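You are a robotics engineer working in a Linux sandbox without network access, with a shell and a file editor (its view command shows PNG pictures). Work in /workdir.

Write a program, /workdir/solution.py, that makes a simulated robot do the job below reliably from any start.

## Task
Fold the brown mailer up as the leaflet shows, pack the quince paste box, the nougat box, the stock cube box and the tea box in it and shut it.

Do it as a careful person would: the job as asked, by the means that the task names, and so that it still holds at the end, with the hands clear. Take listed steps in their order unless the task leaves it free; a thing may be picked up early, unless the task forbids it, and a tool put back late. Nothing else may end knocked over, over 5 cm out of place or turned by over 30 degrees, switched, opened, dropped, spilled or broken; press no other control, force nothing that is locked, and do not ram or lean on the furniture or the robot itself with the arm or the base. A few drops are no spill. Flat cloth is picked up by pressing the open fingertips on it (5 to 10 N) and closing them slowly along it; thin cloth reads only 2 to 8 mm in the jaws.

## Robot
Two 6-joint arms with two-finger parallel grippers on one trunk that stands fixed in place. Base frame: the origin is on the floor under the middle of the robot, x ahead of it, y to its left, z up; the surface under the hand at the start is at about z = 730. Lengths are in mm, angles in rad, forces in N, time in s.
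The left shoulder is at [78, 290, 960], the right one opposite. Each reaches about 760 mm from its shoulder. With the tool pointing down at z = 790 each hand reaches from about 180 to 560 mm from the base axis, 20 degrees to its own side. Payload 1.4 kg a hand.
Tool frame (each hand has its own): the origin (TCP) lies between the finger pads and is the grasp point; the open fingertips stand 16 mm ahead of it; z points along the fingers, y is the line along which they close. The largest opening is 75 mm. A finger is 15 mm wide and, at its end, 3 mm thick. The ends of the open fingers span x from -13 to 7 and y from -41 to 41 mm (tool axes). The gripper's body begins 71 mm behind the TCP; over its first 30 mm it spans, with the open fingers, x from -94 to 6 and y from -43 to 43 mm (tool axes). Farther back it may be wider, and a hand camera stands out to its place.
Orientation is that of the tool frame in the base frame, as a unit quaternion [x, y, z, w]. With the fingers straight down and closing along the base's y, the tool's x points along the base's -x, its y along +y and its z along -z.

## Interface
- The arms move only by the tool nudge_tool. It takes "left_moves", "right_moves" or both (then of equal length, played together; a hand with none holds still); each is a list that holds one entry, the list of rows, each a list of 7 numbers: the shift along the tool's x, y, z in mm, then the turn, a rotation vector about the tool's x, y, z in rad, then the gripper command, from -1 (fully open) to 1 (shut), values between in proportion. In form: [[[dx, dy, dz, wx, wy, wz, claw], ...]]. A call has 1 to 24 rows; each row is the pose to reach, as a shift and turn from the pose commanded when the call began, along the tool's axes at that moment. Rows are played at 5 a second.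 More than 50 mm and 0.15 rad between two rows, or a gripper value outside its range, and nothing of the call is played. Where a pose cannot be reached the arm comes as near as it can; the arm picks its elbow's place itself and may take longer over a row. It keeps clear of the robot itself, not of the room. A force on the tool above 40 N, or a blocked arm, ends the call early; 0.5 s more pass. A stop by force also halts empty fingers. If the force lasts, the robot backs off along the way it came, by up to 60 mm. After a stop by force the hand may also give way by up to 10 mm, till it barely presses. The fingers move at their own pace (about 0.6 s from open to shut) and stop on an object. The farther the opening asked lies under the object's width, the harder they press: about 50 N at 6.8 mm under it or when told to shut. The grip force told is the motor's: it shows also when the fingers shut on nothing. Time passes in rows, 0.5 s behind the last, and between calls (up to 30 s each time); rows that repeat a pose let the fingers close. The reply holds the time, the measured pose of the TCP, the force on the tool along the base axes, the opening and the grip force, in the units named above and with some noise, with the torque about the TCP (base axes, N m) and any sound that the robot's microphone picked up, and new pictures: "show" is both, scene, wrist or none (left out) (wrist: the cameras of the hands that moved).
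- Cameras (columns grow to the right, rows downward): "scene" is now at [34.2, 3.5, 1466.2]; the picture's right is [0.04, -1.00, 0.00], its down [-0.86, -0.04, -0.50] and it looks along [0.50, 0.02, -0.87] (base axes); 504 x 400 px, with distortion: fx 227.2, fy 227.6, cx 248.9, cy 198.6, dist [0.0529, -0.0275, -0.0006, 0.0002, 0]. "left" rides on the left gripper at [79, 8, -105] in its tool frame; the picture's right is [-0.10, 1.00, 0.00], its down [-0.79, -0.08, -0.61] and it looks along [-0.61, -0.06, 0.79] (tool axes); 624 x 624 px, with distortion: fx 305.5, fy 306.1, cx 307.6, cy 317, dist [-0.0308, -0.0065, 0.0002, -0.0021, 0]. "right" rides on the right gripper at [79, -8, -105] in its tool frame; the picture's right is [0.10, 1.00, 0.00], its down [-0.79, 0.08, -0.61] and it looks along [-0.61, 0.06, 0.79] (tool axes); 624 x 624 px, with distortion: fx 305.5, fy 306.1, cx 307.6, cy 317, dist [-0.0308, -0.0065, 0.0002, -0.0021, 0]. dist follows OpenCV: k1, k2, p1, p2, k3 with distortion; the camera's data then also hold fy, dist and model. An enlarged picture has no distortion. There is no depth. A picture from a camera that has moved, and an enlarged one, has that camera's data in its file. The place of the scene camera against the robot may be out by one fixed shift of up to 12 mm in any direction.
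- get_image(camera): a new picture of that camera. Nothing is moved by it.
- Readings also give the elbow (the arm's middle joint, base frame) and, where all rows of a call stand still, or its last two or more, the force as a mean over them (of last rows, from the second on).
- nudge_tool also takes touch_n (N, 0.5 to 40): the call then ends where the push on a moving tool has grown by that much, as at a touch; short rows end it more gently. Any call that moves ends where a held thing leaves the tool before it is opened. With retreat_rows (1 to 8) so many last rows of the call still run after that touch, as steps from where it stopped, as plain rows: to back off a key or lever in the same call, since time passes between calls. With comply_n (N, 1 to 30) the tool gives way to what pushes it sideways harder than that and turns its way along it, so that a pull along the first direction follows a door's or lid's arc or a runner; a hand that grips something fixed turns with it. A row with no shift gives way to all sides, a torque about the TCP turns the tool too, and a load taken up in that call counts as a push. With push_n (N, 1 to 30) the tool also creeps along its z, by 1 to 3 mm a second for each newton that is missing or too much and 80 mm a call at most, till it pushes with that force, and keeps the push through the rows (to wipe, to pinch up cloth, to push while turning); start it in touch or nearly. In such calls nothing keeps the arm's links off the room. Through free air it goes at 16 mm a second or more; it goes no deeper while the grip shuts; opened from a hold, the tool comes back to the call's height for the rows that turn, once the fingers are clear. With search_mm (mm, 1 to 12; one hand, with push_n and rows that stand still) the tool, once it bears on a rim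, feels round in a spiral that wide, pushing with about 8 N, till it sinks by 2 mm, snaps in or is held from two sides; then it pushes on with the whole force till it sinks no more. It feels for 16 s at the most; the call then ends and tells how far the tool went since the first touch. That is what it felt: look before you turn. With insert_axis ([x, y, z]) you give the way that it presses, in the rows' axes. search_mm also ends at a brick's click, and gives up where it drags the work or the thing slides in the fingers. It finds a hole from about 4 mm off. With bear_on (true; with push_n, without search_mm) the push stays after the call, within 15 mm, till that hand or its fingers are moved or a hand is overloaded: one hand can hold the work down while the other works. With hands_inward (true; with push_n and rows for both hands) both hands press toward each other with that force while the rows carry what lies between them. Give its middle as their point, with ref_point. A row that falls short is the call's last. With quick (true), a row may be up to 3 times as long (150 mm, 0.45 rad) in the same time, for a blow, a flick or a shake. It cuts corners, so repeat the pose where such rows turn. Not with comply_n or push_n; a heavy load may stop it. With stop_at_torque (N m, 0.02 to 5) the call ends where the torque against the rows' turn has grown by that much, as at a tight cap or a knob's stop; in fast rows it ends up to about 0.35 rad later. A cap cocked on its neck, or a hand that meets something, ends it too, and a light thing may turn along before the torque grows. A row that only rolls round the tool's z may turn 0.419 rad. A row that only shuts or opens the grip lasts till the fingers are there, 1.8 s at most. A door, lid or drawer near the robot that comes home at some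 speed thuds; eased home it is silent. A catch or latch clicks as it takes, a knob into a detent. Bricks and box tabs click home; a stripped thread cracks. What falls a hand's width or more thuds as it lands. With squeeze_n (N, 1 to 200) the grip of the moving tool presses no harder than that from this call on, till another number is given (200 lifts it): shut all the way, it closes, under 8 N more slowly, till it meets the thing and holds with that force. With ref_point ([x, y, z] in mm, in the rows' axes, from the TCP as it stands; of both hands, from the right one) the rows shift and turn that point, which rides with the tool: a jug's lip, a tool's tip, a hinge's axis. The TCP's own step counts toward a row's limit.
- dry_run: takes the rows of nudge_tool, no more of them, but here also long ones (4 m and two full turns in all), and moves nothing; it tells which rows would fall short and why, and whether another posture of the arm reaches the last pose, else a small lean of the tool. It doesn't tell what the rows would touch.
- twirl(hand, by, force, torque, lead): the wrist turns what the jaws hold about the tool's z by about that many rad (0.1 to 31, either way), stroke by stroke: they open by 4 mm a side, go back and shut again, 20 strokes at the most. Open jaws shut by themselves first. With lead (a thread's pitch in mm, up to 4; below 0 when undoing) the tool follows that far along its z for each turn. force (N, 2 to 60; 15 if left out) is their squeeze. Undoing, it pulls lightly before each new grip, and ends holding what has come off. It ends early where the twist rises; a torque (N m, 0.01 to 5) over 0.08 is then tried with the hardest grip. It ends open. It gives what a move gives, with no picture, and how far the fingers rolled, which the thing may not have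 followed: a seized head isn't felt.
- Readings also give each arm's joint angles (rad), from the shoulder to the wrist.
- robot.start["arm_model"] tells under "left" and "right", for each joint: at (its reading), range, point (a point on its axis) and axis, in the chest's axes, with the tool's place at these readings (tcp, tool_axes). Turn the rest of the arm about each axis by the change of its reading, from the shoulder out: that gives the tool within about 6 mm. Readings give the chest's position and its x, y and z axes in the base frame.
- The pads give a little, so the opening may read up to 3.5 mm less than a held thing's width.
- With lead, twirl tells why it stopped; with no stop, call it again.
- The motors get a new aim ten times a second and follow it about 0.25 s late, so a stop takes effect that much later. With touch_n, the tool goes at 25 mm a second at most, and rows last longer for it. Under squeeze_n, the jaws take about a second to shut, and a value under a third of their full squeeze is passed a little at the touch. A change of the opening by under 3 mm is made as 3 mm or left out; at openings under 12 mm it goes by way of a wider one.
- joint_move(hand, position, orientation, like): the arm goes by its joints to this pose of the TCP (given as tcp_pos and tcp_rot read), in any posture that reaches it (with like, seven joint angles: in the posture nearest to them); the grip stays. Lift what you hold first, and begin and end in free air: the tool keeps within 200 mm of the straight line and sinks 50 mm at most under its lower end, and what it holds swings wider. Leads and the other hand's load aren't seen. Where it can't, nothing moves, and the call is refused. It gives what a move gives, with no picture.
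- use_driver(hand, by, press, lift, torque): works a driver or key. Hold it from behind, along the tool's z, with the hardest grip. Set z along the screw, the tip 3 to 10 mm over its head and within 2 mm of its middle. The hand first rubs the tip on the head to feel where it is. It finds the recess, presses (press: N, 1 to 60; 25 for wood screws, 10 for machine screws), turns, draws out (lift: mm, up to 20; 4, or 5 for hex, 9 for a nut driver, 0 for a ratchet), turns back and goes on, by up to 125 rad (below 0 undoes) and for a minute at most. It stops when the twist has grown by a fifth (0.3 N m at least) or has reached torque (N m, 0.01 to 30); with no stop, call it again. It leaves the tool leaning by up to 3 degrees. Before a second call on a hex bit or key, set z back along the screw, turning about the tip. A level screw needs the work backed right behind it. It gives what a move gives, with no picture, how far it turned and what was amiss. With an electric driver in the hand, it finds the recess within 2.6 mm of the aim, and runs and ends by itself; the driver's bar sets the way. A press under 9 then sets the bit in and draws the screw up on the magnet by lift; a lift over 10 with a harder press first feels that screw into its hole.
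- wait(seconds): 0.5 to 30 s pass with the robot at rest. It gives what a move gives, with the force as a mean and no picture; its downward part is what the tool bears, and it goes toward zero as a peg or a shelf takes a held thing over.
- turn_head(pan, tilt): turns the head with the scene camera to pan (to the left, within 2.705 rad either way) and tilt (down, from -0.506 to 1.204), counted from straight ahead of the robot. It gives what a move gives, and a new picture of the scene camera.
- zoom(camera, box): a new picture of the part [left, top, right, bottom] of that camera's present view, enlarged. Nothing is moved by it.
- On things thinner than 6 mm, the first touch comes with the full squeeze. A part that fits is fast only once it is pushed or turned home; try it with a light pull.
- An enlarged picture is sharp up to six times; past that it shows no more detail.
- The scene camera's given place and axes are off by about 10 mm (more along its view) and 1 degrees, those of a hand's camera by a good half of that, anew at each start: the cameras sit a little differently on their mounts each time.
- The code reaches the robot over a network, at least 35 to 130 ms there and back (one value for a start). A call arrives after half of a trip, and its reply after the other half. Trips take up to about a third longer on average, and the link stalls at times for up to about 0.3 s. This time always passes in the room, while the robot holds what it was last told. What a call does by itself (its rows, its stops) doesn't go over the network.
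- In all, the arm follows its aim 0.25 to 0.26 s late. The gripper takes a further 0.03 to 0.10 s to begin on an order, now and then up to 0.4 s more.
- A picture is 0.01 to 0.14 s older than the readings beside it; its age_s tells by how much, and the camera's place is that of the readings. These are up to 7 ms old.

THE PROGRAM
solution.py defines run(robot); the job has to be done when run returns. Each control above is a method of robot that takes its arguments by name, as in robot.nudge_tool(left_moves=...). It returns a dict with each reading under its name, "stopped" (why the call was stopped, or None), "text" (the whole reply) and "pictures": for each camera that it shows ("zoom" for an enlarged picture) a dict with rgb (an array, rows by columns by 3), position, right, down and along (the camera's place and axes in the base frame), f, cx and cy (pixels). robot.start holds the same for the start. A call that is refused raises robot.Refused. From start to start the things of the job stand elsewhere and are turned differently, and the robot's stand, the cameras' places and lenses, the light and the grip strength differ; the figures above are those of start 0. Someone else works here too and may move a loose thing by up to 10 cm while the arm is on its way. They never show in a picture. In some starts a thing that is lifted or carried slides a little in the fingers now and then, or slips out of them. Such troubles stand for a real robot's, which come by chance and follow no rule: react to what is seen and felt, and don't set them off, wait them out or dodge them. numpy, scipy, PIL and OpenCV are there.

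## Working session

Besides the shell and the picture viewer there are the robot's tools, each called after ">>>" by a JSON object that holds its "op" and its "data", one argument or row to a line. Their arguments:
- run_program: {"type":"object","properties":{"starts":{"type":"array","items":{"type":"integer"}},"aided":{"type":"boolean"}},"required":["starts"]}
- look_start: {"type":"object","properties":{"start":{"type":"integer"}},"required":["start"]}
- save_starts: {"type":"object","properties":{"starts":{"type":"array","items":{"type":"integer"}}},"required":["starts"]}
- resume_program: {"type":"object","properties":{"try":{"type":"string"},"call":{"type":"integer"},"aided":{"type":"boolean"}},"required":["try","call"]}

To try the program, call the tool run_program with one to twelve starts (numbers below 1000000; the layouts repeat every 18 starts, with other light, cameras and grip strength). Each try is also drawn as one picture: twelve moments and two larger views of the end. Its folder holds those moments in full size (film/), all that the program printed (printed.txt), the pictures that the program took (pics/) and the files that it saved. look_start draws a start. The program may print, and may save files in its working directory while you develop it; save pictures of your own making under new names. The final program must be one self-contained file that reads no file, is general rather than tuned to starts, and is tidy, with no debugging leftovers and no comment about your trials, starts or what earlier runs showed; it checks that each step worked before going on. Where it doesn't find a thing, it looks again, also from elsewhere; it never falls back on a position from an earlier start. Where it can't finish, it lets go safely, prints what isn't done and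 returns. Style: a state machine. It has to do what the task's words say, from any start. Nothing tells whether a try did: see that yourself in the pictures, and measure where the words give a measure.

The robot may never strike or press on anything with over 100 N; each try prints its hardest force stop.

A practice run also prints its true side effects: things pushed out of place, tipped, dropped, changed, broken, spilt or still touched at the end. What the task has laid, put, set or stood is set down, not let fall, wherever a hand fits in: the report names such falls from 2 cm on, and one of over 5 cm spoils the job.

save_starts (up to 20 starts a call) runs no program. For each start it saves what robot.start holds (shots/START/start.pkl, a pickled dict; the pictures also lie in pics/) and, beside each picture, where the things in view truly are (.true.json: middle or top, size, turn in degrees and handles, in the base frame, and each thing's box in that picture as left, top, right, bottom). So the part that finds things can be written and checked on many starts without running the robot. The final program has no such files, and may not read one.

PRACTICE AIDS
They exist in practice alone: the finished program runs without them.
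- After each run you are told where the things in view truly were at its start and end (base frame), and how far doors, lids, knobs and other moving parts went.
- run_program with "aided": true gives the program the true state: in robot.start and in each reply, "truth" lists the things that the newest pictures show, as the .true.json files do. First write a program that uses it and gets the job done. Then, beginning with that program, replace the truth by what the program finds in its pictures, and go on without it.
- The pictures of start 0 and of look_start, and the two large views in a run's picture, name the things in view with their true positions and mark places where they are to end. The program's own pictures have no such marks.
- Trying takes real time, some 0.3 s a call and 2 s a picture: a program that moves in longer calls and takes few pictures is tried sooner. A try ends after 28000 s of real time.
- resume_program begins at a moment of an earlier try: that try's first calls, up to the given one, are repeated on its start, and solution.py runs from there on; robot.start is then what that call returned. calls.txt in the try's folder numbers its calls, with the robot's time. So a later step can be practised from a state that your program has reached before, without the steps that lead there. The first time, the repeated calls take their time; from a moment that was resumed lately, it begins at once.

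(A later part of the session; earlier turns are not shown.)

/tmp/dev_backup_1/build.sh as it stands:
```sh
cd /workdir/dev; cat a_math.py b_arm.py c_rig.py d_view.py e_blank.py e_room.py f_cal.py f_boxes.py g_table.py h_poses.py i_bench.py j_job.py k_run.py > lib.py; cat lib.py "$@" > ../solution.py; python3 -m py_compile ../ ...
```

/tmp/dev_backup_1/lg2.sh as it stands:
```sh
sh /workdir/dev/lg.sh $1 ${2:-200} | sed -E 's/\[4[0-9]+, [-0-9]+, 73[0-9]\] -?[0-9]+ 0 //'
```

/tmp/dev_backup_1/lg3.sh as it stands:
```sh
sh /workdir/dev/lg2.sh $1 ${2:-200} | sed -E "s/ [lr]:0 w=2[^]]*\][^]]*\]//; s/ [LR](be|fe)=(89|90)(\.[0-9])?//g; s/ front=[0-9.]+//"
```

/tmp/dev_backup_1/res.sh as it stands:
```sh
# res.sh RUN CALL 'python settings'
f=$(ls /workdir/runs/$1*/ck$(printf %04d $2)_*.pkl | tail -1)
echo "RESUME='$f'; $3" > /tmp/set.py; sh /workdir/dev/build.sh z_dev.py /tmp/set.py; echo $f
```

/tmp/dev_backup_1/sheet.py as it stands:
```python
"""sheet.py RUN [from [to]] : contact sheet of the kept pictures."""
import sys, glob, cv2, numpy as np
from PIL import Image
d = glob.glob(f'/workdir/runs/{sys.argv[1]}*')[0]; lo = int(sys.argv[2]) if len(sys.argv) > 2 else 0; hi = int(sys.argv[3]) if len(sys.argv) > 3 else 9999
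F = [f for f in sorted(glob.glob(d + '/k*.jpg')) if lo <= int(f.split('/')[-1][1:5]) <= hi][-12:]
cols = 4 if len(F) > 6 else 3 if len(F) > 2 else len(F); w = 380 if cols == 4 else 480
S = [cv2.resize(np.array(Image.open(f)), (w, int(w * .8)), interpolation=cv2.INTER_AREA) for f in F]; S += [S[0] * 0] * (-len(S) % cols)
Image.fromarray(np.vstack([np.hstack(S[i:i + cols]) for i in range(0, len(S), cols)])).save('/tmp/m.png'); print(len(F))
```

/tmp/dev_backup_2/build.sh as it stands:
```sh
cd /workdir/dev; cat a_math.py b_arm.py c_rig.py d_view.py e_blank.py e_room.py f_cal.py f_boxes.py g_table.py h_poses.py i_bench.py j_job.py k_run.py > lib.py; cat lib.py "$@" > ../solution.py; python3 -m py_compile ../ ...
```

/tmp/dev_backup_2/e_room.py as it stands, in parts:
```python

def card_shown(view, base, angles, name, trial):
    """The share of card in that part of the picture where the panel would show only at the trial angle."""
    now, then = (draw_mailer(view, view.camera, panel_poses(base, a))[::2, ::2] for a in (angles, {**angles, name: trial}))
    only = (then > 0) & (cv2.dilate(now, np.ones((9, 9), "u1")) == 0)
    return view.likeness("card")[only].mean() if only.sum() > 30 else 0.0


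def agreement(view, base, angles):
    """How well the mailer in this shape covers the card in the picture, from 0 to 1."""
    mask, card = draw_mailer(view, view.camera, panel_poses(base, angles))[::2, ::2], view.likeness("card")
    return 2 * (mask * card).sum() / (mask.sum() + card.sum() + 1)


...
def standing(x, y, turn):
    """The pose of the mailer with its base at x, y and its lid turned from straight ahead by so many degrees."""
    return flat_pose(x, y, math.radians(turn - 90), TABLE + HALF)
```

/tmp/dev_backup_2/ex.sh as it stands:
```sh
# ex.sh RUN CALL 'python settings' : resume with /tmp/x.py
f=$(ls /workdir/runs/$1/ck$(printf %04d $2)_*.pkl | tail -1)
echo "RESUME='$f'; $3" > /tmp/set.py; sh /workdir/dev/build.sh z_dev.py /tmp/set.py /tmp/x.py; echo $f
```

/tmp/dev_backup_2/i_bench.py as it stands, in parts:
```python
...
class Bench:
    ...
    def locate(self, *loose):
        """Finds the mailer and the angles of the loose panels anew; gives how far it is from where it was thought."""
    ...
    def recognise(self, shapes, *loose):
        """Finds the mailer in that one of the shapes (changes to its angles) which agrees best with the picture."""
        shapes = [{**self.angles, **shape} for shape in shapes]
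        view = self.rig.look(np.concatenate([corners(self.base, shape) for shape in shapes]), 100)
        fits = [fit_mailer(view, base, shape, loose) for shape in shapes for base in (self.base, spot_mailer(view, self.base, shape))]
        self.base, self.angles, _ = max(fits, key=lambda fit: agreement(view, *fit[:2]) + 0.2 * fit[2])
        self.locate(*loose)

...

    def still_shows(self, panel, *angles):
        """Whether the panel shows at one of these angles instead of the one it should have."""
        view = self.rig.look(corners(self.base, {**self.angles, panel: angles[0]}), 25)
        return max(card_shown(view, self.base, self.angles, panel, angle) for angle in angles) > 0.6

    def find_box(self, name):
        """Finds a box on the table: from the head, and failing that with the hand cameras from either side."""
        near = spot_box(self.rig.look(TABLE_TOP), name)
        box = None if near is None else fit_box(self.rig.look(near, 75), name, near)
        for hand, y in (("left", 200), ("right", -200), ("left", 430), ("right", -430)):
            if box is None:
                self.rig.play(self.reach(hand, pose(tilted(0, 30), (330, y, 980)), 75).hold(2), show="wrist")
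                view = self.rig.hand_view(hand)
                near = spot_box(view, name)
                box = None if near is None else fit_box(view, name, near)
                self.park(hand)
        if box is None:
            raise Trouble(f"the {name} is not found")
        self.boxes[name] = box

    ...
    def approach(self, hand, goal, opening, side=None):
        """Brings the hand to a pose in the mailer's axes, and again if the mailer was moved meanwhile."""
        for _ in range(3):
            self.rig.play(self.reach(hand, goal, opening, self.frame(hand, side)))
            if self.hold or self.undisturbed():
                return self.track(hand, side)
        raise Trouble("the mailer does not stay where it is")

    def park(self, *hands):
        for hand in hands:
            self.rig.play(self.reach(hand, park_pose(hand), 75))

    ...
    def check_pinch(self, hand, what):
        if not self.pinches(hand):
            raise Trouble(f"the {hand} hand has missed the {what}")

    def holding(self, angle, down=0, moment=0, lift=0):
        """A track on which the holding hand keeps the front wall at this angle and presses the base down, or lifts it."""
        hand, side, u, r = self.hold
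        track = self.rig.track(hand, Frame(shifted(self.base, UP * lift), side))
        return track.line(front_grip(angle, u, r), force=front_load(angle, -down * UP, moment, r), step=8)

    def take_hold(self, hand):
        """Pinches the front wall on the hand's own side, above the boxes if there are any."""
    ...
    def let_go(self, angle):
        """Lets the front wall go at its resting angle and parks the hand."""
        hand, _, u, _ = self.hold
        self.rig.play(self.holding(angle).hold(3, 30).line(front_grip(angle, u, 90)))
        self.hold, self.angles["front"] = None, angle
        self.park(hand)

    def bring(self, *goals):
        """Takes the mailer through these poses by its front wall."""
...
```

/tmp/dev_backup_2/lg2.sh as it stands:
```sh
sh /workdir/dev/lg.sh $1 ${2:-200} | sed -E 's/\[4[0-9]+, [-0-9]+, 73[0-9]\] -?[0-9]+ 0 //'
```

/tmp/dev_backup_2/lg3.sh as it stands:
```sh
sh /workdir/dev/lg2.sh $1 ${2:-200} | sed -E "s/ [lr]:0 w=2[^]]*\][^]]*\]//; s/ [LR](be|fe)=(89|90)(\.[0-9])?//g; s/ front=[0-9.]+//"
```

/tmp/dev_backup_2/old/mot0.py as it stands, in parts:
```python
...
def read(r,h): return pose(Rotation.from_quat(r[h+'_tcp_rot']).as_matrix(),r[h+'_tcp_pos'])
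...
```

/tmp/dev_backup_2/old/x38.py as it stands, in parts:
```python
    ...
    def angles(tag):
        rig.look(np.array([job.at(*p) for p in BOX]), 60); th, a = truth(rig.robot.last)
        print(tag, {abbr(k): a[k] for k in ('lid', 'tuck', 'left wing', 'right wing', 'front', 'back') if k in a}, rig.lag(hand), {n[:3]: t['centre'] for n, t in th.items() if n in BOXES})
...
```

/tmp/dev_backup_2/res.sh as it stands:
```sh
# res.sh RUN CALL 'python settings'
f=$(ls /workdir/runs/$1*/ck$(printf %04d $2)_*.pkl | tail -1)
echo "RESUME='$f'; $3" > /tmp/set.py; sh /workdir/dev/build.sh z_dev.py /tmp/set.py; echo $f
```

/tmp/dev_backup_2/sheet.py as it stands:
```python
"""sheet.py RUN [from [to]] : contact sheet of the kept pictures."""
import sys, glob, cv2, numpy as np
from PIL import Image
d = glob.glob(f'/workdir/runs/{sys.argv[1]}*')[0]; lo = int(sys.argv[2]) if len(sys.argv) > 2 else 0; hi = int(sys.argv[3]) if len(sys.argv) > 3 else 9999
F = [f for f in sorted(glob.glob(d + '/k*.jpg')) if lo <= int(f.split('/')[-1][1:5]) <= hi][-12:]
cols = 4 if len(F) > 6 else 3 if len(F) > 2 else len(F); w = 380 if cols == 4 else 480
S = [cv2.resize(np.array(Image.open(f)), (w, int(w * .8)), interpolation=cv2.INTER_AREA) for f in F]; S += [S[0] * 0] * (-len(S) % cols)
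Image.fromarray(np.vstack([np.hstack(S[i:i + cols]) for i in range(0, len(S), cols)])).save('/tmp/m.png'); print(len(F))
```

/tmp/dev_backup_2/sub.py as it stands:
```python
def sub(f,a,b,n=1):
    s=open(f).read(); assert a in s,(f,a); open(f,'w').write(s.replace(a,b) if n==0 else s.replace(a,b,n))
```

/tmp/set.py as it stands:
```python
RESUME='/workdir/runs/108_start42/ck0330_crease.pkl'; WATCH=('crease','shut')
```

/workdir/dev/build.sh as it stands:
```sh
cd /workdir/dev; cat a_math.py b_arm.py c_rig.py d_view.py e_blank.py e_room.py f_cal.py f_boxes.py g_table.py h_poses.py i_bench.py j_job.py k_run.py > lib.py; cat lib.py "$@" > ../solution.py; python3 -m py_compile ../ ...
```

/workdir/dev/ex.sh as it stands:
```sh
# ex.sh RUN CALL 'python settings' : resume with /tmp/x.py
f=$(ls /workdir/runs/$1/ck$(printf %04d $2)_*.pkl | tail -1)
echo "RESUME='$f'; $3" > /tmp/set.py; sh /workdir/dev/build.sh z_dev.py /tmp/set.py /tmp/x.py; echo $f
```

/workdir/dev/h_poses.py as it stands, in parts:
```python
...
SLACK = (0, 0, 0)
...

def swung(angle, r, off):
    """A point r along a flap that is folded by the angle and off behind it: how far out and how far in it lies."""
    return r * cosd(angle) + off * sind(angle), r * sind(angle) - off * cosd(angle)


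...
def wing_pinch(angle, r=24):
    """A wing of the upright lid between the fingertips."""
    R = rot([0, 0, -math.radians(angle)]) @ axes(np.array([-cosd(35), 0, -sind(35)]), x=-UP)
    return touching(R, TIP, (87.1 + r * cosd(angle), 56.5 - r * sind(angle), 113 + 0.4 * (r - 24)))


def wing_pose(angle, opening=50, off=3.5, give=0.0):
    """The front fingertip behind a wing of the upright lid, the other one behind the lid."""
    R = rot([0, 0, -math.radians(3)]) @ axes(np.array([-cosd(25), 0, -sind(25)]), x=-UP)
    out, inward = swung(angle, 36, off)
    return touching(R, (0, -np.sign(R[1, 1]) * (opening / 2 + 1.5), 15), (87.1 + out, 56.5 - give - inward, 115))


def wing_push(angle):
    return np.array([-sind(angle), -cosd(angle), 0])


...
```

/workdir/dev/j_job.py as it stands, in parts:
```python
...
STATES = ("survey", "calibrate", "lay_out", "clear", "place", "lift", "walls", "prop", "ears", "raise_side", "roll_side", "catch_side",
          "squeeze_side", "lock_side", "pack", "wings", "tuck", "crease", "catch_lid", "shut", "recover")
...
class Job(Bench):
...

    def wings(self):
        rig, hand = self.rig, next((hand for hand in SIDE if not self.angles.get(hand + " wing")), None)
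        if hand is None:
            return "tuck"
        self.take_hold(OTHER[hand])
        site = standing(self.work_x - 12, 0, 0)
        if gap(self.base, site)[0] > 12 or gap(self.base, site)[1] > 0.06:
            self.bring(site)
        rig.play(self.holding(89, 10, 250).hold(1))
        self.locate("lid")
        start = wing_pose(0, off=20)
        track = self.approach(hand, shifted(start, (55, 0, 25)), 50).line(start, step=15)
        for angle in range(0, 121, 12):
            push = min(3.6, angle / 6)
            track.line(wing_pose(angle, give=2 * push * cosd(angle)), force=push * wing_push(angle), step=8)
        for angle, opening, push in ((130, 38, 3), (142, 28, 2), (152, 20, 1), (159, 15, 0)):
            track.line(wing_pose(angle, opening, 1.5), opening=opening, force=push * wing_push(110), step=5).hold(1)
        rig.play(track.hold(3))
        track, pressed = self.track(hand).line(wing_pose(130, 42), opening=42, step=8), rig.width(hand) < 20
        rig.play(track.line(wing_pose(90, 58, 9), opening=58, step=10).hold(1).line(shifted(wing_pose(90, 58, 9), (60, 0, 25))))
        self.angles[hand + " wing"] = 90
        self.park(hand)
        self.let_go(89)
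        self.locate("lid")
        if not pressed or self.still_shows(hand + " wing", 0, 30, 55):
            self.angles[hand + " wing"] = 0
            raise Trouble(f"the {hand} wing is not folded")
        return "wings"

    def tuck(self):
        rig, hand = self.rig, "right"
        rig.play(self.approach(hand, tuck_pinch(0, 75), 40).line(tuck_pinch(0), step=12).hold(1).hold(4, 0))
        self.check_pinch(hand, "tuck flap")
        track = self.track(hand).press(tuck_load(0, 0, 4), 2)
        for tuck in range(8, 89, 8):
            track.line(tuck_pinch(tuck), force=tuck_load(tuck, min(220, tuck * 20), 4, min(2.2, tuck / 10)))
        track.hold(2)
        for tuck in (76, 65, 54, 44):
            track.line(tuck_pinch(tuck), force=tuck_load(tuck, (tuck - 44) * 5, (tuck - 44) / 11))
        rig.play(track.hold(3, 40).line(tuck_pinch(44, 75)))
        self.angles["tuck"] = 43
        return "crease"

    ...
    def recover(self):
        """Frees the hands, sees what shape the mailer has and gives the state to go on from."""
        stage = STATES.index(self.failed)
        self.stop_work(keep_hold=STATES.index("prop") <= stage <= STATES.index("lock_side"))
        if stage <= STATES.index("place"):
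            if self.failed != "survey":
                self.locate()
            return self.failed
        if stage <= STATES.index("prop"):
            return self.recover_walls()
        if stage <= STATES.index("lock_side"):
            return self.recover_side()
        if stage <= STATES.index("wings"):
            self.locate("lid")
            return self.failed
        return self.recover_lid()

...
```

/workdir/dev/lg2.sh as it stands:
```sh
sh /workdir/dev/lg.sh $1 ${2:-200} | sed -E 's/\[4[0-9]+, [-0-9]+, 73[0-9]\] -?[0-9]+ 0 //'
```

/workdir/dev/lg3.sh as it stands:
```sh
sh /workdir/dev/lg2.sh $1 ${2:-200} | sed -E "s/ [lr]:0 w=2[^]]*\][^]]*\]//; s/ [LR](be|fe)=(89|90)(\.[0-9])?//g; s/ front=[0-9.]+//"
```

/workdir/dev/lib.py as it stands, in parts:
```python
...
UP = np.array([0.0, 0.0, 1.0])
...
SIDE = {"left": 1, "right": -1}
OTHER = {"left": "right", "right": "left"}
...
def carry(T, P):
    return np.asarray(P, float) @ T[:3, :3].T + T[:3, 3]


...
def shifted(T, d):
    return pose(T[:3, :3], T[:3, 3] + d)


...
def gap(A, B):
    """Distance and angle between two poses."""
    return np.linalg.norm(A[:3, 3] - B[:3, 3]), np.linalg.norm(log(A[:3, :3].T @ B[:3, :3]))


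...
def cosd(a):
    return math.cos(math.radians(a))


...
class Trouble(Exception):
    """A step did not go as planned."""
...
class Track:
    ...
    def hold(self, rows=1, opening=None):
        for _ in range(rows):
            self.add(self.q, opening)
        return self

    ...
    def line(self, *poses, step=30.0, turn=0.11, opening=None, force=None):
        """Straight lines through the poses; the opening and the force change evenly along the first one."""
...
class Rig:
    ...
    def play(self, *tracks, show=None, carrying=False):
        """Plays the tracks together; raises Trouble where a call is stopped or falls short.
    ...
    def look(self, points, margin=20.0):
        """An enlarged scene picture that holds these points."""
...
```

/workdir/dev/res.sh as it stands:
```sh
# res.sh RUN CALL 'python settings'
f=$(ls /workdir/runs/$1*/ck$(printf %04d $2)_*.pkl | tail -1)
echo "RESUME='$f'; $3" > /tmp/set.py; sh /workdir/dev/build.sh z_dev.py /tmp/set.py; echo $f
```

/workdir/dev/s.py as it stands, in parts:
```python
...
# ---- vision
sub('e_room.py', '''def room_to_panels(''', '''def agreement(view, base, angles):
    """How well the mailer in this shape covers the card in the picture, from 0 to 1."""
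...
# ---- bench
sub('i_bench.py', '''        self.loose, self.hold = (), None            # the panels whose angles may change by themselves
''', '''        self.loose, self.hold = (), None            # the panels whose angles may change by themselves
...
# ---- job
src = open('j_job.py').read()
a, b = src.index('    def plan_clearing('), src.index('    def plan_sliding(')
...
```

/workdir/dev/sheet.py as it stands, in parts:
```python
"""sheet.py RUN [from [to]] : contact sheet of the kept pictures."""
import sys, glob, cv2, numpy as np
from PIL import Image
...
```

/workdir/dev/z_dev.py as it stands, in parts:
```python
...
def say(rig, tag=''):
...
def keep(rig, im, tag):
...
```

```bash
cd /workdir/dev; grep -n "still_shows\|card_shown" [a-k]_*.py; cat > /tmp/e.py <<'EOF'
from sub import sub
s = open('j_job.py').read()
a, b = s.index('    def wings(self)'), s.index('    def tuck(self)')
s = s[:a] + '''    def twist_wing(self, hand, first):
        """Pinches a wing and turns it about its crease, as a push on the flat wing would bend the lid instead."""
        self.rig.play(self.approach(hand, wing_pinch(first, 72), 36).line(wing_pinch(first), step=12).hold(1).hold(4, 0))
        self.check_pinch(hand, "wing")
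        track = self.track(hand)
        for angle in (*np.linspace(first + 6, 70, 10), 70, 60, 50, 40):
            track.line(wing_pinch(angle), force=np.r_[SLACK, -140 * UP * (len(track.rows) < 12)])
        self.rig.play(track.hold(3, 30).line(wing_pinch(40, 72)))
        self.angles[hand + " wing"] = 38

    def wings(self):
        """Folds a wing, and presses it nearly flat on the lid so that it springs back to a right angle."""
        rig, hand = self.rig, next((hand for hand in SIDE if self.angles.get(hand + " wing", 0) < 82), None)
        if hand is None:
            return "tuck"
        self.take_hold(OTHER[hand])
        name, site = hand + " wing", standing(self.work_x - 12, 0, 0)
        if gap(self.base, site)[0] > 12 or gap(self.base, site)[1] > 0.06:
            self.bring(site)
        rig.play(self.holding(89, 10, 250).hold(1))
        self.locate("lid")
        if self.angles.get(name, 0) < 30:
            self.twist_wing(hand, self.angles.get(name, 0))
        first = self.angles[name]
        track = self.approach(hand, wing_pose(first, off=18, r=72), 50).line(wing_pose(first, off=18), step=15)
        for angle in np.linspace(first, 120, 8):
            push = min(3.6, (angle - first) / 8)
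            track.line(wing_pose(angle, give=2 * push * cosd(angle)), force=push * wing_push(angle), step=8)
        for angle, opening, push in ((130, 38, 3), (142, 28, 2), (152, 20, 1), (159, 15, 0)):
            track.line(wing_pose(angle, opening, 1.5), opening=opening, force=push * wing_push(110), step=5).hold(1)
        rig.play(track.hold(3))
        track = self.track(hand).line(wing_pose(130, 42), opening=42, step=8).line(wing_pose(90, 58, 9), opening=58, step=10)
        rig.play(track.hold(1).line(shifted(wing_pose(90, 58, 9), (60, 0, 25))))
        self.angles[name] = 88
        self.park(hand)
        self.let_go(89)
        self.see_wing(name)
        if self.angles[name] < 82:
            raise Trouble(f"the {name} is not folded")
        return "wings"

    def see_wing(self, name):
        self.recognise([{name: angle} for angle in (0, 30, 60, 88)], "lid", name)

''' + s[b:]
open('j_job.py', 'w').write(s)
sub('h_poses.py', 'def wing_pose(angle, opening=50, off=3.5, give=0.0):', 'def wing_pose(angle, opening=50, off=3.5, give=0.0, r=36):')
sub('h_poses.py', 'swung(angle, 36, off)', 'swung(angle, r, off)')
sub('j_job.py', '''        if stage <= STATES.index("wings"):
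            self.locate("lid")
            return self.failed
''', '''        if self.failed == "pack":
            self.locate("lid")
            return "pack"
        if self.failed == "wings":
            for hand in SIDE:
                self.see_wing(hand + " wing")
            return "wings"
''')
s = open('i_bench.py').read()
a, b = s.index('    def still_shows'), s.index('    def find_box')
open('i_bench.py', 'w').write(s[:a] + s[b:])
s = open('e_room.py').read()
a, b = s.index('def card_shown'), s.index('def agreement')
open('e_room.py', 'w').write(s[:a] + s[b:])
EOF
PYTHONPATH=. python3 /tmp/e.py; sh res.sh 108_start46 299 "WATCH=('wings',); STOP='tuck'"
```

```text
e_room.py:3:def card_shown(view, base, angles, name, trial):
i_bench.py:65:    def still_shows(self, panel, *angles):
i_bench.py:68:        return max(card_shown(view, self.base, self.angles, panel, angle) for angle in angles) > 0.6
j_job.py:482:        if not pressed or self.still_shows(hand + " wing", 0, 30, 55):
/workdir/runs/108_start46/ck0299_wings.pkl
```

>>> {"op": "resume_program", "data": {
  "try": "108_start46",
  "call": 299,
  "aided": true
}}

```text
start 46: the program ran to its end; ended at 714 s after 67 calls; force stops 0; side effects: none; picture: runs/114_start46/film.png
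truly, at the start (base frame, mm): brown mailer middle [442.0, 18.0, 731.0], turned -98.0 degrees; quince paste box middle [586.0, 232.0, 739.0], turned -3.0 degrees; brown mailer inside top [446.0, 17.0, 733.0], turned -98.0 degrees; nougat box middle [577.0, -325.0, 739.0], turned -42.0 degrees; stock cube box middle [462.0, 293.0, 739.0], turned 23.0 degrees; tea box middle [411.0, -419.0, 739.0], turned 159.0 degrees; brown mailer front wall middle [358.0, 29.0, 731.0], turned to 0.0 degrees (shut 90.0, open 0.0); brown mailer left front ear middle [374.0, 147.0, 731.0], turned to -0.0 degrees (shut 90.0, open 0.0); brown mailer left outer wall middle [458.0, 144.0, 731.0], turned to -0.0 degrees (shut 90.0, open 0.0); brown mailer left wall top middle [462.0, 175.0, 731.0], turned to 0.0 degrees (shut 90.0, open 0.0); brown mailer left inner wall middle [467.0, 206.0, 731.0], turned to 0.0 degrees (shut 90.0, open 0.0); brown mailer right front ear middle [343.0, -90.0, 731.0], turned to -0.0 degrees (shut 90.0, open 0.0); brown mailer left back ear middle [540.0, 126.0, 731.0], turned to 0.0 degrees (shut 90.0, open 0.0); brown mailer back wall middle [526.0, 7.0, 731.0], turned to -0.0 degrees (shut 90.0, open 0.0); brown mailer right outer wall middle [425.0, -108.0, 731.0], turned to -0.0 degrees (shut 90.0, open 0.0); brown mailer right wall top middle [421.0, -140.0, 731.0], turned to 0.0 degrees (shut 90.0, open 0.0)
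truly, at the end (base frame, mm): brown mailer middle [417.0, -5.0, 731.0], turned -90.0 degrees; quince paste box middle [427.0, 30.0, 742.0], turned -1.0 degrees; brown mailer inside top [421.0, -5.0, 733.0], turned -90.0 degrees; nougat box middle [397.0, -1.0, 761.0], turned 89.0 degrees; stock cube box middle [447.0, -14.0, 761.0], turned -90.0 degrees; tea box middle [423.0, -39.0, 742.0], turned 179.0 degrees; brown mailer right lid wing middle [454.0, -93.0, 845.0], turned to 89.1 degrees (shut 90.0, open 0.0); brown mailer right wall top middle [417.0, -100.0, 788.0], turned to 92.2 degrees (shut 90.0, open 0.0); brown mailer right front ear middle [385.0, -100.0, 759.0], turned to 89.5 degrees (shut 90.0, open 0.0); brown mailer left wall top middle [417.0, 90.0, 788.0], turned to 91.5 degrees (shut 90.0, open 0.0); brown mailer right outer wall middle [417.0, -104.0, 760.0], turned to 89.5 degrees (shut 90.0, open 0.0); brown mailer left lid wing middle [454.0, 81.0, 845.0], turned to 92.6 degrees (shut 90.0, open 0.0); brown mailer left front ear middle [385.0, 90.0, 759.0], turned to 89.5 degrees (shut 90.0, open 0.0); brown mailer right inner wall middle [417.0, -97.0, 760.0], turned to 87.1 degrees (shut 90.0, open 0.0); brown mailer left outer wall middle [417.0, 93.0, 760.0], turned to 89.5 degrees (shut 90.0, open 0.0)
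truly, parts that move: brown mailer front wall turns from 90 (shut) to 0 (open) degrees: 0 at the start, -2.2 to 120.5 on the way, 89.4 at the end; brown mailer left front ear turns from 90 (shut) to 0 (open) degrees: -0 at the start, -0 to 92.4 on the way, 89.5 at the end; brown mailer left outer wall turns from 90 (shut) to 0 (open) degrees: -0 at the start, -2.4 to 90.5 on the way, 89.5 at the end; brown mailer left wall top turns from 90 (shut) to 0 (open) degrees: 0 at the start, 0 to 93.8 on the way, 91.5 at the end; brown mailer left inner wall turns from 90 (shut) to 0 (open) degrees: 0 at the start, 0 to 109.5 on the way, 87.8 at the end; brown mailer right front ear turns from 90 (shut) to 0 (open) degrees: -0 at the start, -0 to 93.5 on the way, 89.5 at the end; brown mailer left back ear turns from 90 (shut) to 0 (open) degrees: 0 at the start, 0 to 91.2 on the way, 89.5 at the end; brown mailer back wall turns from 90 (shut) to 0 (open) degrees: -0 at the start, -0 to 138.3 on the way, 89.5 at the end
```

```bash
cd /workdir/dev; sh lg3.sh 114_start46 230 | sed -E 's/ [LR](be|fe|outer|inner|top)=[-0-9.]+//g; s/ [lr]:0 w=2[^]]*\][^]]*\]//' | grep -v "agree\|park\|holding\|let_go" | cut -c1-140
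```

```text
== wings call 299 t=0 cpu=1
[300]   approach r:21 w=30.0/0 lag=[ 5  0 -3] F=[ 2 -1  1]
[301]   watch back=89
[302]   locate [421.    4.5] turn -26.2 d=0.2 share=0.94 lid=0 | true back=89
[303]   take_hold r:9 w=2.5/52 lag=[0 0 0] F=[0 1 2]
[304]   watch back=89
[305]   take_hold r:1 w=2.5/52 lag=[ 1  0 -1] F=[-1  0  6]
[306]   watch back=89
[307]   bring r:10 w=2.5/52 lag=[3 0 1] F=[0 0 1]
[308]   watch back=89
[309]   wings r:2 w=2.5/52 lag=[ 4 -4 -2] F=[-2  2 10]
[310]   watch back=89
[311]   locate [413.2  -4.8] turn -0.6 d=5 share=0.98 lid=0 | true back=89
[312]   approach l:17 w=36.0/0 lag=[-1  0  1] F=[ 0 -1  0]
[313]   watch back=89
[314]   twist_wing l:10 w=2.0/52 lag=[-1  0 -1] F=[0 0 2]
[315]   watch
[317]   twist_wing l:31 w=30.0/0 lag=[2 3 1] F=[0 2 0]
[318]   watch back=89 Lwing=32
[319]   approach l:14 w=50.0/0 lag=[ 0  0 -1] F=[0 0 1]
[320]   watch back=89 Lwing=32
[322]   wings l:26 w=13.5/1 lag=[-1  0  1] F=[-1 -2  1]
[323]   watch Lwing=165
[324]   wings l:9 w=58.5/0 lag=[ 0  3 -2] F=[0 0 0]
[325]   watch back=90 Lwing=93
[327]   watch back=90
[329]   watch back=90
[331]   watch Lwing=93
[333]   locate [412.9  -5. ] turn -0.5 d=0.1 share=0.97 lid=0 left wing=94 | true Lwing=93
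== wings call 333 t=660 cpu=4
[334]   approach l:17 w=30.0/0 lag=[-2  0 -2] F=[-1  1  1]
[335]   watch back=90 Lwing=93
[336]   locate [413.  -5.] turn -0.4 d=0.2 share=0.94 lid=1 left wing=94 | true back=90 Lwing=93
[337]   take_hold l:9 w=2.5/52 lag=[-1 -1  0] F=[-2  0  3]
[338]   watch back=90 Lwing=93
[339]   take_hold l:1 w=2.5/52 lag=[-1 -2 -1] F=[0 1 6]
[340]   watch back=90 Lwing=93
[341]   wings l:2 w=2.5/52 lag=[-3 -2 -2] F=[ 1  1 11]
[342]   watch back=90 Lwing=93
[343]   locate [412.4  -4.9] turn -0.2 d=0.6 share=0.94 lid=1 | true back=90 Lwing=93
[344]   approach r:17 w=35.5/0 lag=[1 2 0] F=[-1 -5  0]
[345]   watch back=90 Lwing=93
[346]   twist_wing r:10 w=2.0/52 lag=[ 1 -1  0] F=[1 0 2]
[347]   watch
[349]   twist_wing r:31 w=30.0/0 lag=[ 2 -2 -1] F=[-1  2 -2]
[350]   watch Lwing=93 Rwing=32
[351]   approach r:14 w=50.0/0 lag=[1 0 3] F=[ 0 -1  1]
[352]   watch Lwing=93 Rwing=32
[354]   wings r:26 w=15.0/1 lag=[3 0 0] F=[ 2 -1  1]
[355]   watch Rwing=162
[356]   wings r:9 w=58.0/0 lag=[ 2 -1  0] F=[-2 -4  1]
[357]   watch back=90 Lwing=93 Rwing=89
[359]   watch back=90 Lwing=93
[361]   watch back=90 Lwing=93
[363]   watch Lwing=93 Rwing=89
[365]   locate [412.4  -4.5] turn -0.3 d=0.2 share=0.94 lid=1 right wing=90 | true Lwing=93 Rwing=89
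== wings call 365 t=712 cpu=7
== tuck call 365 t=712 cpu=7
[366] END Lwing=93 Rwing=89
time 712.5
```

```bash
cd /workdir/dev; python3 - <<'EOF'
from sub import sub
sub('j_job.py', "70, 60, 50, 40):", "70, 58, 46, 35):")
sub('j_job.py', "line(wing_pinch(40, 72))", "line(wing_pinch(35, 72))")
sub('j_job.py', '''" wing"] = 38''', '''" wing"] = 33''')
EOF
sh lg3.sh 108_start40 200 | sed -n '/== ears/,/== catch_side/p' | grep -v "agree" | cut -c1-190; python3 sheet.py 108_start40 150 215
```

```text
== ears call 143 t=276 cpu=16
[145]   approach r:27 w=39.6 lag=[ 0 -2  1] F=[-2 -1  2]
[146]   locate [454.4 110.2] turn -34.3 d=1.6 share=0.77 base=-4 back=74 lid=-2 | true [449, 110, 736] -125 4 back=69 Rbe=-78
[147]   take_hold r:11 w=2.2 lag=[1 0 1] F=[0 0 2]
[148]   take_hold r:5 w=2.2 lag=[-1  0 -1] F=[-2  1  3]
[149]   bring r:14 w=2.2 lag=[0 1 2] F=[ 1 -2  2]
[150]   ears r:2 w=2.2 lag=[ 2 -2 -2] F=[ 0 -1 11]
[151]   locate [425.4   2.5] turn 0.4 d=2.8 share=0.93 back=79 lid=-0 | true [419, 0, 733] -90 2 back=78 Rbe=-65
[152]   approach l:11 w=0 lag=[ 0 -1  1] F=[ 1 -7  1]
[154]   fold_ear l:28 w=0 lag=[ 0  0 -1] F=[ 1 -1 -1]
[155]   approach l:4 w=0 lag=[ 0 -2 -1] F=[ 1  2 -2]
[157]   fold_ear l:27 w=0 lag=[-1 -1 -1] F=[ 1  0 -3]
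[158]   locate [426.6   1.4] turn -0.4 d=2.5 share=0.80 back=73 lid=3 | true [421, -1, 734] -91 3 back=74 Lbe=87 Lfe=85
== raise_side call 158 t=310 cpu=16
[159]   raise_side l:9 w=0 lag=[-1  1  0] F=[-1  0  1] r:5 w=2.2 lag=[ 1  0 -2] F=[ 0  0 -1]
[160]   raise_side l:6 w=0 lag=[-1 -2 -2] F=[-2  1 -2]
[161]   raise_side l:4 w=0 lag=[-2 -1 -4] F=[-3  2 -1] r:9 w=2.2 lag=[ 4 -3 -2] F=[ 2  1 14]
[162]   locate [429.   -5.2] turn -0.8 d=7.2 share=0.80 left outer=17 left inner=5 back=73 lid=3 | true [423, -7, 734] -91 2 back=74 Lbe=87 Lfe=85 Linner=7 Louter=14 Ltop=8
[163]   raise_side l:15 w=0 lag=[ 0 -2 -1] F=[-1  3 -1]
[164]   raise_side l:0 w=0 lag=[ 0 -2 -1] F=[-3  1 -1] r:2 w=2.2 lag=[ 2 -3 -2] F=[-1 -1 12]
[165]   locate [429.2  -6.7] turn -0.9 d=1.6 share=0.90 back=79 lid=1 | true [423, -7, 732] -91 1 Linner=3 Louter=90 Ltop=6
== roll_side call 165 t=321 cpu=17
[166]   roll_side l:24 w=29.6 lag=[ -3 -11 -11] F=[-1 -3  3]
== squeeze_side call 166 t=327 cpu=17
[167]   squeeze_side l:4 w=24.2 lag=[ -1 -10  -3] F=[-2 -3  1]
[168]   squeeze_side l:4 w=22.6 lag=[ 2 -7  0] F=[-2 -3  1]
[172]   squeeze_side l:4 w=17.6 lag=[ 1 -5  1] F=[1 0 0]
[173]   squeeze_side l:4 w=15.5 lag=[ 2 -4  1] F=[ 1 -2  1]
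[174]   squeeze_side l:4 w=13.4 lag=[ 2 -4  1] F=[1 0 0]
[178]   squeeze_side l:16 w=12.8 lag=[ 0 -6 -9] F=[-2 -2 -3]
[179]   squeeze_side l:4 w=18.8 lag=[ 0 -2 -3] F=[-1 -1  0]
[180]   squeeze_side l:4 w=15.8 lag=[-2 -1 -3] F=[1 0 0]
[181]   squeeze_side l:4 w=13.2 lag=[-1 -1 -3] F=[2 2 0]
[185]   squeeze_side l:4 w=8.9 lag=[ 4  2 -2] F=[-1  2 -1]
[186]   squeeze_side l:16 w=9.1 lag=[ 5  1 -2] F=[-4  2 -1]
[187]   squeeze_side l:5 w=30.1 lag=[ 0 -2 -3] F=[ 0  2 -1]
== lock_side call 187 t=359 cpu=17
[188]   lock_side l:4 w=0 lag=[0 0 0] F=[-1 -2  0]
[189]   lock_side l:8 w=0 lag=[ 2 -1  2] F=[-1 -2  9]
[190]   lock_side l:12 w=0 lag=[ 0 -2 -2] F=[ 0 -2 -1]
[191]   lock_side l:4 w=0 lag=[-1 -1  0] F=[-2 -1  2]
[192]   lock_side l:8 w=0 lag=[ 4 -1  2] F=[-1 -1  7]
[193]   lock_side l:12 w=0 lag=[ 2 -1 -3] F=[-1 -1 -1]
[194]   lock_side l:4 w=0 lag=[1 1 2] F=[-2  0  1]
[195]   lock_side l:8 w=0 lag=[ 8 -1  1] F=[-1 -4  7]
[196]   lock_side l:12 w=0 lag=[ 1 -2 -5] F=[ 0  0 -2]
[197]   lock_side l:4 w=0 lag=[1 0 0] F=[ 0 -2  0]
[198]   lock_side l:8 w=0 lag=[7 1 2] F=[ 0 -3  8]
[199]   lock_side l:12 w=0 lag=[ 0 -3 -6] F=[ 1  0 -2]
[200]   lock_side l:4 w=0 lag=[-1 -1 -2] F=[-1 -2  0]
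[201]   lock_side l:8 w=0 lag=[7 1 2] F=[ 1 -1  6]
[202]   lock_side l:12 w=0 lag=[ 0 -1 -2] F=[-1 -3 -1]
[203]   lock_side l:4 w=0 lag=[1 2 2] F=[-1 -1  1]
[204]   lock_side l:8 w=0 lag=[8 1 1] F=[ 0 -2  7]
[205]   lock_side l:12 w=0 lag=[-1 -3 -5] F=[-1 -1 -2]
!! lock_side Trouble('the left side wall has not clicked') lock_side:1813
[206] FAIL Lbe=88 Lfe=85 Linner=65 Louter=52 Ltop=47
== recover call 206 t=398 cpu=17
[210]   free l:10 w=0 lag=[-1  0 -2] F=[ 0  1 -1]
[211]   park l:13 w=74.8 lag=[ 0 -1  0] F=[ 0  0 -1]
[213]   locate [433.7  -7.2] turn -0.9 d=0.2 share=0.99 left outer=52 back=82 lid=2 | true back=83 Lfe=85 Rbe=-56
[214]   recover_side r:2 w=2.2 lag=[ 3 -3 -2] F=[ 0 -1 13]
[215]   locate [433.4  -7.7] turn -1.1 d=0.8 share=0.97 left outer=51 back=81 lid=2 | true back=82 Lfe=85 Rbe=-57
== catch_side call 215 t=409 cpu=18
7
```

View /tmp/m.png

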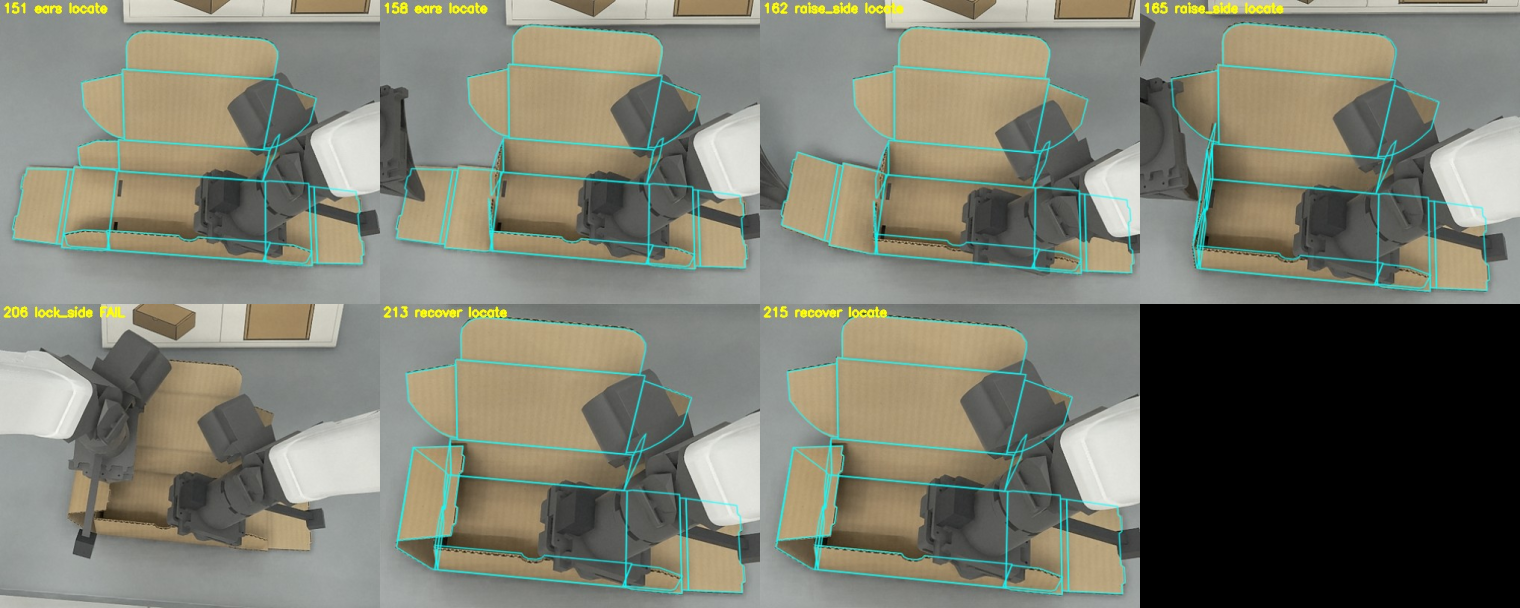

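```bash
cd /workdir/dev; for r in 108_start39 108_start42 108_start44 108_start46 103_start7 103_start12; do echo $r; grep -A7 "== roll_side" ../runs/$r/log.txt | grep "roll_side [lr]\|squeeze_side [lr]" | sed -E 's/ [lr]:0 w=2[^]]*\][^]]*\]//; s/ +/ /g' | awk '{printf "%s | ", $0} END {print ""}' | sed -E 's/F=\[[^]]*\]//g; s/squeeze_side/sq/g; s/roll_side/ROLL/g' | cut -c1-420; done; sh res.sh 108_start40 165 "WATCH=('roll_side','squeeze_side'); FINE={'roll_side':3}; STOP='lock_side'"
```

```text
108_start39
[131] ROLL l:24 w=29.8 lag=[ -4 -14 -12]  | [132] sq l:4 w=24.3 lag=[ -3 -12 -3]  | [133] sq l:4 w=23.0 lag=[ 2 -9 0]  | [134] sq l:4 w=20.2 lag=[ 1 -7 1]  | [135] sq l:4 w=17.0 lag=[ 1 -6 1]  | [181] ROLL r:24 w=28.2 lag=[ 2 -8 -8]  | [182] sq r:4 w=24.6 lag=[ 1 -7 0]  | [186] sq r:4 w=22.1 lag=[-2 -3 2]  | [187] sq r:4 w=19.5 lag=[-3 -2 2]  | 
108_start42
[153] ROLL r:24 w=30.8 lag=[ 0 -11 -10]  | [154] sq r:4 w=25.0 lag=[ 0 -10 -2]  | [155] sq r:4 w=23.0 lag=[-5 -7 1]  | [156] sq r:4 w=21.0 lag=[-4 -5 2]  | [157] sq r:4 w=17.5 lag=[-5 -5 2]  | [158] sq r:4 w=15.0 lag=[-5 -4 2]  | [201] ROLL l:24 w=28.8 lag=[-1 -6 -8]  | [202] sq l:4 w=23.5 lag=[ 0 -6 1]  | [203] sq l:4 w=22.5 lag=[ 2 -2 3]  | [204] sq l:4 w=20.2 lag=[ 3 -1 3]  | [205] sq l:4 w=17.5 lag=[4 0 3]  | [20
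108_start44
[188] ROLL l:24 w=27.9 lag=[ -3 -15 -13]  | [189] sq l:4 w=24.1 lag=[ -2 -12 -4]  | [190] sq l:4 w=21.4 lag=[ 2 -9 -1]  | [194] sq l:4 w=19.2 lag=[ 0 -7 -1]  | [247] ROLL r:24 w=27.8 lag=[ 3 -10 -10]  | [248] sq r:4 w=24.4 lag=[ 1 -8 -1]  | [252] sq r:4 w=21.9 lag=[-1 -3 2]  | [253] sq r:4 w=18.1 lag=[-1 -2 2]  | 
108_start46
[155] ROLL l:24 w=29.5 lag=[ 1 -11 -10]  | [156] sq l:4 w=25.5 lag=[ 2 -9 -2]  | [157] sq l:4 w=22.0 lag=[ 3 -3 1]  | [158] sq l:4 w=19.0 lag=[ 5 -3 1]  | [159] sq l:4 w=16.5 lag=[ 5 -3 1]  | [206] ROLL r:24 w=30.5 lag=[ 3 -9 -8]  | [207] sq r:4 w=24.2 lag=[ 1 -8 0]  | [208] sq r:4 w=23.0 lag=[-3 -4 4]  | [209] sq r:4 w=20.5 lag=[-4 -3 4]  | [210] sq r:4 w=17.8 lag=[-4 -3 4]  | [211] sq r:4 w=14.2 lag=[-4 -2 4]  | 
103_start7
[176] ROLL r:24 w=30.1 lag=[ 2 -12 -11]  | [177] sq r:4 w=25.3 lag=[ 1 -10 -2]  | [178] sq r:4 w=23.0 lag=[-3 -7 0]  | [179] sq r:4 w=20.7 lag=[-3 -5 1]  | [180] sq r:4 w=17.1 lag=[-2 -5 1]  | [181] sq r:4 w=13.6 lag=[-2 -5 1]  | [221] ROLL l:24 w=29.7 lag=[ 0 -7 -7]  | [222] sq l:4 w=24.5 lag=[ 0 -6 1]  | [223] sq l:4 w=22.8 lag=[ 3 -4 4]  | [224] sq l:4 w=21.2 lag=[ 4 -3 5]  | [225] sq l:4 w=18.6 lag=[ 5 -2 5]  | [
103_start12
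[142] ROLL r:24 w=30.6 lag=[ 3 -13 -12]  | [143] sq r:4 w=24.1 lag=[ 0 -11 -3]  | [144] sq r:4 w=22.3 lag=[-3 -8 0]  | [148] sq r:4 w=19.1 lag=[-2 -5 1]  | [149] sq r:4 w=15.8 lag=[-3 -5 1]  | [198] ROLL l:24 w=28.1 lag=[-3 -9 -9]  | [199] sq l:4 w=24.1 lag=[-1 -7 0]  | [200] sq l:4 w=23.4 lag=[ 4 -4 3]  | [201] sq l:4 w=20.9 lag=[ 4 -2 4]  | [202] sq l:4 w=16.9 lag=[ 4 -2 4]  | [203] sq l:4 w=13.7 lag=[ 4 -2 4]  | 
/workdir/runs/108_start40/ck0165_roll_side.pkl
```

>>> {"op": "resume_program", "data": {
  "try": "108_start40",
  "call": 165,
  "aided": true
}}

```text
start 40: the program ran to its end; ended at 349 s after 37 calls; force stops 0; side effects: ob box front is still touched; picture: runs/115_start40/film.png
truly, at the start (base frame, mm): brown mailer middle [420.0, -18.0, 731.0], turned 135.0 degrees; quince paste box middle [510.0, 369.0, 739.0], turned 177.0 degrees; brown mailer inside top [417.0, -21.0, 733.0], turned 135.0 degrees; nougat box middle [420.0, -336.0, 739.0], turned 80.0 degrees; stock cube box middle [382.0, 404.0, 739.0], turned 110.0 degrees; tea box middle [584.0, -266.0, 739.0], turned -46.0 degrees; brown mailer lid middle [300.0, -137.0, 731.0], turned to -0.0 degrees (shut 90.0, open 0.0); brown mailer right front ear middle [394.0, 126.0, 731.0], turned to -0.0 degrees (shut 90.0, open 0.0); brown mailer tuck flap middle [244.0, -193.0, 731.0], turned to -0.0 degrees (shut 90.0, open 0.0); brown mailer back wall middle [359.0, -78.0, 731.0], turned to -0.0 degrees (shut 90.0, open 0.0); brown mailer left lid wing middle [376.0, -214.0, 731.0], turned to 0.0 degrees (shut 90.0, open 0.0); brown mailer right inner wall middle [285.0, 117.0, 731.0], turned to 0.0 degrees (shut 90.0, open 0.0); brown mailer right wall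 top middle [307.0, 94.0, 731.0], turned to 0.0 degrees (shut 90.0, open 0.0); brown mailer right lid wing middle [223.0, -61.0, 731.0], turned to 0.0 degrees (shut 90.0, open 0.0); brown mailer right outer wall middle [330.0, 72.0, 731.0], turned to -0.0 degrees (shut 90.0, open 0.0); brown mailer left back ear middle [445.0, -162.0, 731.0], turned to 0.0 degrees (shut 90.0, open 0.0)
truly, at the end (base frame, mm): brown mailer middle [424.0, -7.0, 733.0], turned -91.0 degrees; quince paste box middle [479.0, 433.0, 739.0], turned 180.0 degrees; brown mailer inside top [428.0, -7.0, 734.0], turned -91.0 degrees; nougat box middle [344.0, -436.0, 739.0], turned -1.0 degrees; stock cube box middle [345.0, 435.0, 739.0], turned 0.0 degrees; tea box middle [496.0, -436.0, 739.0], turned 0.0 degrees; brown mailer left wall top middle [424.0, 88.0, 791.0], turned to 79.8 degrees (shut 90.0, open 0.0); brown mailer left inner wall middle [425.0, 84.0, 763.0], turned to 99.4 degrees (shut 90.0, open 0.0); brown mailer left front ear middle [392.0, 88.0, 760.0], turned to 89.5 degrees (shut 90.0, open 0.0); brown mailer right front ear middle [364.0, -126.0, 759.0], turned to 0.0 degrees (shut 90.0, open 0.0); brown mailer left outer wall middle [425.0, 91.0, 762.0], turned to 89.6 degrees (shut 90.0, open 0.0); brown mailer front wall middle [366.0, -6.0, 760.0], turned to 87.2 degrees (shut 90.0, open 0.0); brown mailer left back ear middle [458.0, 87.0, 762.0], turned to 89.5 degrees (shut 90.0, open 0.0); brown mailer left lid wing middle [486.0, 100.0, 847.0], turned to -1.2 degrees (shut 90.0, open 0.0); brown mailer right outer wall middle [422.0, -134.0, 733.0], turned to 0.6 degrees (shut 90.0, open 0.0); brown mailer lid middle [484.0, -8.0, 846.0], turned to -0.8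 degrees (shut 90.0, open 0.0)
truly, parts that move: brown mailer lid turns from 90 (shut) to 0 (open) degrees: -0 at the start, -1 to 4.4 on the way, -0.8 at the end; brown mailer right front ear turns from 90 (shut) to 0 (open) degrees: -0 at the start, -0 to -0 on the way, 0 at the end; brown mailer tuck flap turns from 90 (shut) to 0 (open) degrees: -0 at the start, -0 to 0.1 on the way, 0.1 at the end; brown mailer back wall turns from 90 (shut) to 0 (open) degrees: -0 at the start, -0 to 139.3 on the way, 87.2 at the end; brown mailer left lid wing turns from 90 (shut) to 0 (open) degrees: 0 at the start, -1.2 to 0.2 on the way, -1.2 at the end; brown mailer right inner wall turns from 90 (shut) to 0 (open) degrees: 0 at the start, -0.4 to 0 on the way, -0.4 at the end; brown mailer right wall top turns from 90 (shut) to 0 (open) degrees: 0 at the start, -1.3 to 0 on the way, -0.3 at the end; brown mailer right lid wing turns from 90 (shut) to 0 (open) degrees: 0 at the start, 0 to 0.1 on the way, 0.1 at the end
```

```bash
cd /workdir/dev; sh lg3.sh 115_start40 200 | grep -v "agree" | cut -c1-150; python3 sheet.py 115_start40 165 186
```

```text
== roll_side call 165 t=0 cpu=1
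[166]   roll_side l:3 w=0.0/39 lag=[ 3 -3 -2] F=[-6 -3  2]
[167]   watch [423, -7, 732] -91 1 Lbe=96 Lfe=107 Linner=9 Louter=91 Ltop=26
[168]   roll_side l:3 w=24.1/0 lag=[ 6 -2 -5] F=[-1  1  3]
[169]   watch Lbe=94 Lfe=101 Linner=11 Louter=91 Ltop=67
[170]   roll_side l:3 w=36.1/0 lag=[ 2 -1 -4] F=[1 1 5]
[171]   watch Lbe=94 Linner=15 Louter=90 Ltop=79
[172]   roll_side l:3 w=36.2/1 lag=[  0  -6 -14] F=[2 0 3]
[173]   watch Linner=47 Louter=88 Ltop=88
[174]   roll_side l:3 w=36.2/1 lag=[ -1  -9 -17] F=[0 1 3]
[175]   watch Linner=53 Louter=88 Ltop=88
[176]   roll_side l:3 w=33.4/0 lag=[ -2 -12 -17] F=[ 0 -1  3]
[177]   watch Linner=59 Louter=88 Ltop=89
[178]   roll_side l:3 w=30.5/1 lag=[ -1 -12 -13] F=[-1 -1  2]
[179]   watch back=84 Linner=60 Louter=88 Ltop=90
[180]   roll_side l:3 w=28.6/1 lag=[ -2 -12 -11] F=[ 0 -1  2]
[181]   watch back=84 Linner=62 Louter=89 Ltop=91
== squeeze_side call 181 t=331 cpu=1
[182]   squeeze_side l:4 w=23.6/3 lag=[ -1 -11  -3] F=[-2 -4  0]
[183]   watch Lbe=91 Linner=70 Louter=89 Ltop=92
[187]   squeeze_side l:4 w=22.2/2 lag=[ 0 -8 -1] F=[-1 -2  0]
[188]   watch Linner=88 Louter=89 Ltop=80
[189]   squeeze_side l:4 w=19.3/6 lag=[ 1 -7 -1] F=[1 0 2]
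[190]   watch Lbe=92 Lfe=93 Linner=96 Louter=91 Ltop=74
[191]   squeeze_side l:4 w=16.6/7 lag=[ 1 -6 -1] F=[0 0 2]
[192]   watch Lbe=92 Lfe=92 Linner=102 Louter=91 Ltop=70
[196]   squeeze_side l:4 w=12.1/3 lag=[ 0 -5 -1] F=[1 0 1]
[197]   watch Linner=107 Louter=90 Ltop=73
   <198> heard: click, click
[198]   squeeze_side l:16 w=12.1/3 lag=[  2  -6 -14] F=[ 0  2 -5]
[199]   watch [426, -8, 733] -92 1 back=87 Linner=100 Louter=90 Ltop=80
[200]   squeeze_side l:5 w=30.0/0 lag=[ 0 -2 -2] F=[ 3  4 -1]
[201]   watch [424, -7, 733] -91 1 Linner=99 Louter=90 Ltop=80
== lock_side call 201 t=349 cpu=2
[202] END [424, -7, 733] -91 1 Linner=99 Louter=90 Ltop=80
time 348.9
9
```

```bash
cd /workdir/dev; grep -A30 "== squeeze_side" ../runs/108_start40/log.txt | grep "<" | cut -c1-160; cat > /tmp/x.py <<'EOF'
def work(job, state):
    DIG[0] = 1
    rig = job.rig
    v = rig.look(carry(job.base, [(-95, -60, 0), (-95, 60, 60)]), 25); keep(rig, v.rgb, 'head'); say(rig, 'head')
    r = rig.robot.get_image(camera='left'); keep(rig, r['pictures']['left']['rgb'], 'left'); say(rig, 'left')
    r = rig.robot.get_image(camera='right'); keep(rig, r['pictures']['right']['rgb'], 'right'); say(rig, 'right')
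EOF
sh ex.sh 108_start40 166 ""
```

```text
   <169> stopped in row 4 (left hand): the held thing left the tool; the commanded pose is now the measured one
   <175> stopped in row 16 (left hand): the held thing left the tool; the commanded pose is now the measured one
   <182> stopped in row 4 (left hand): the held thing left the tool; the commanded pose is now the measured one
/workdir/runs/108_start40/ck0166_squeeze_side.pkl
```

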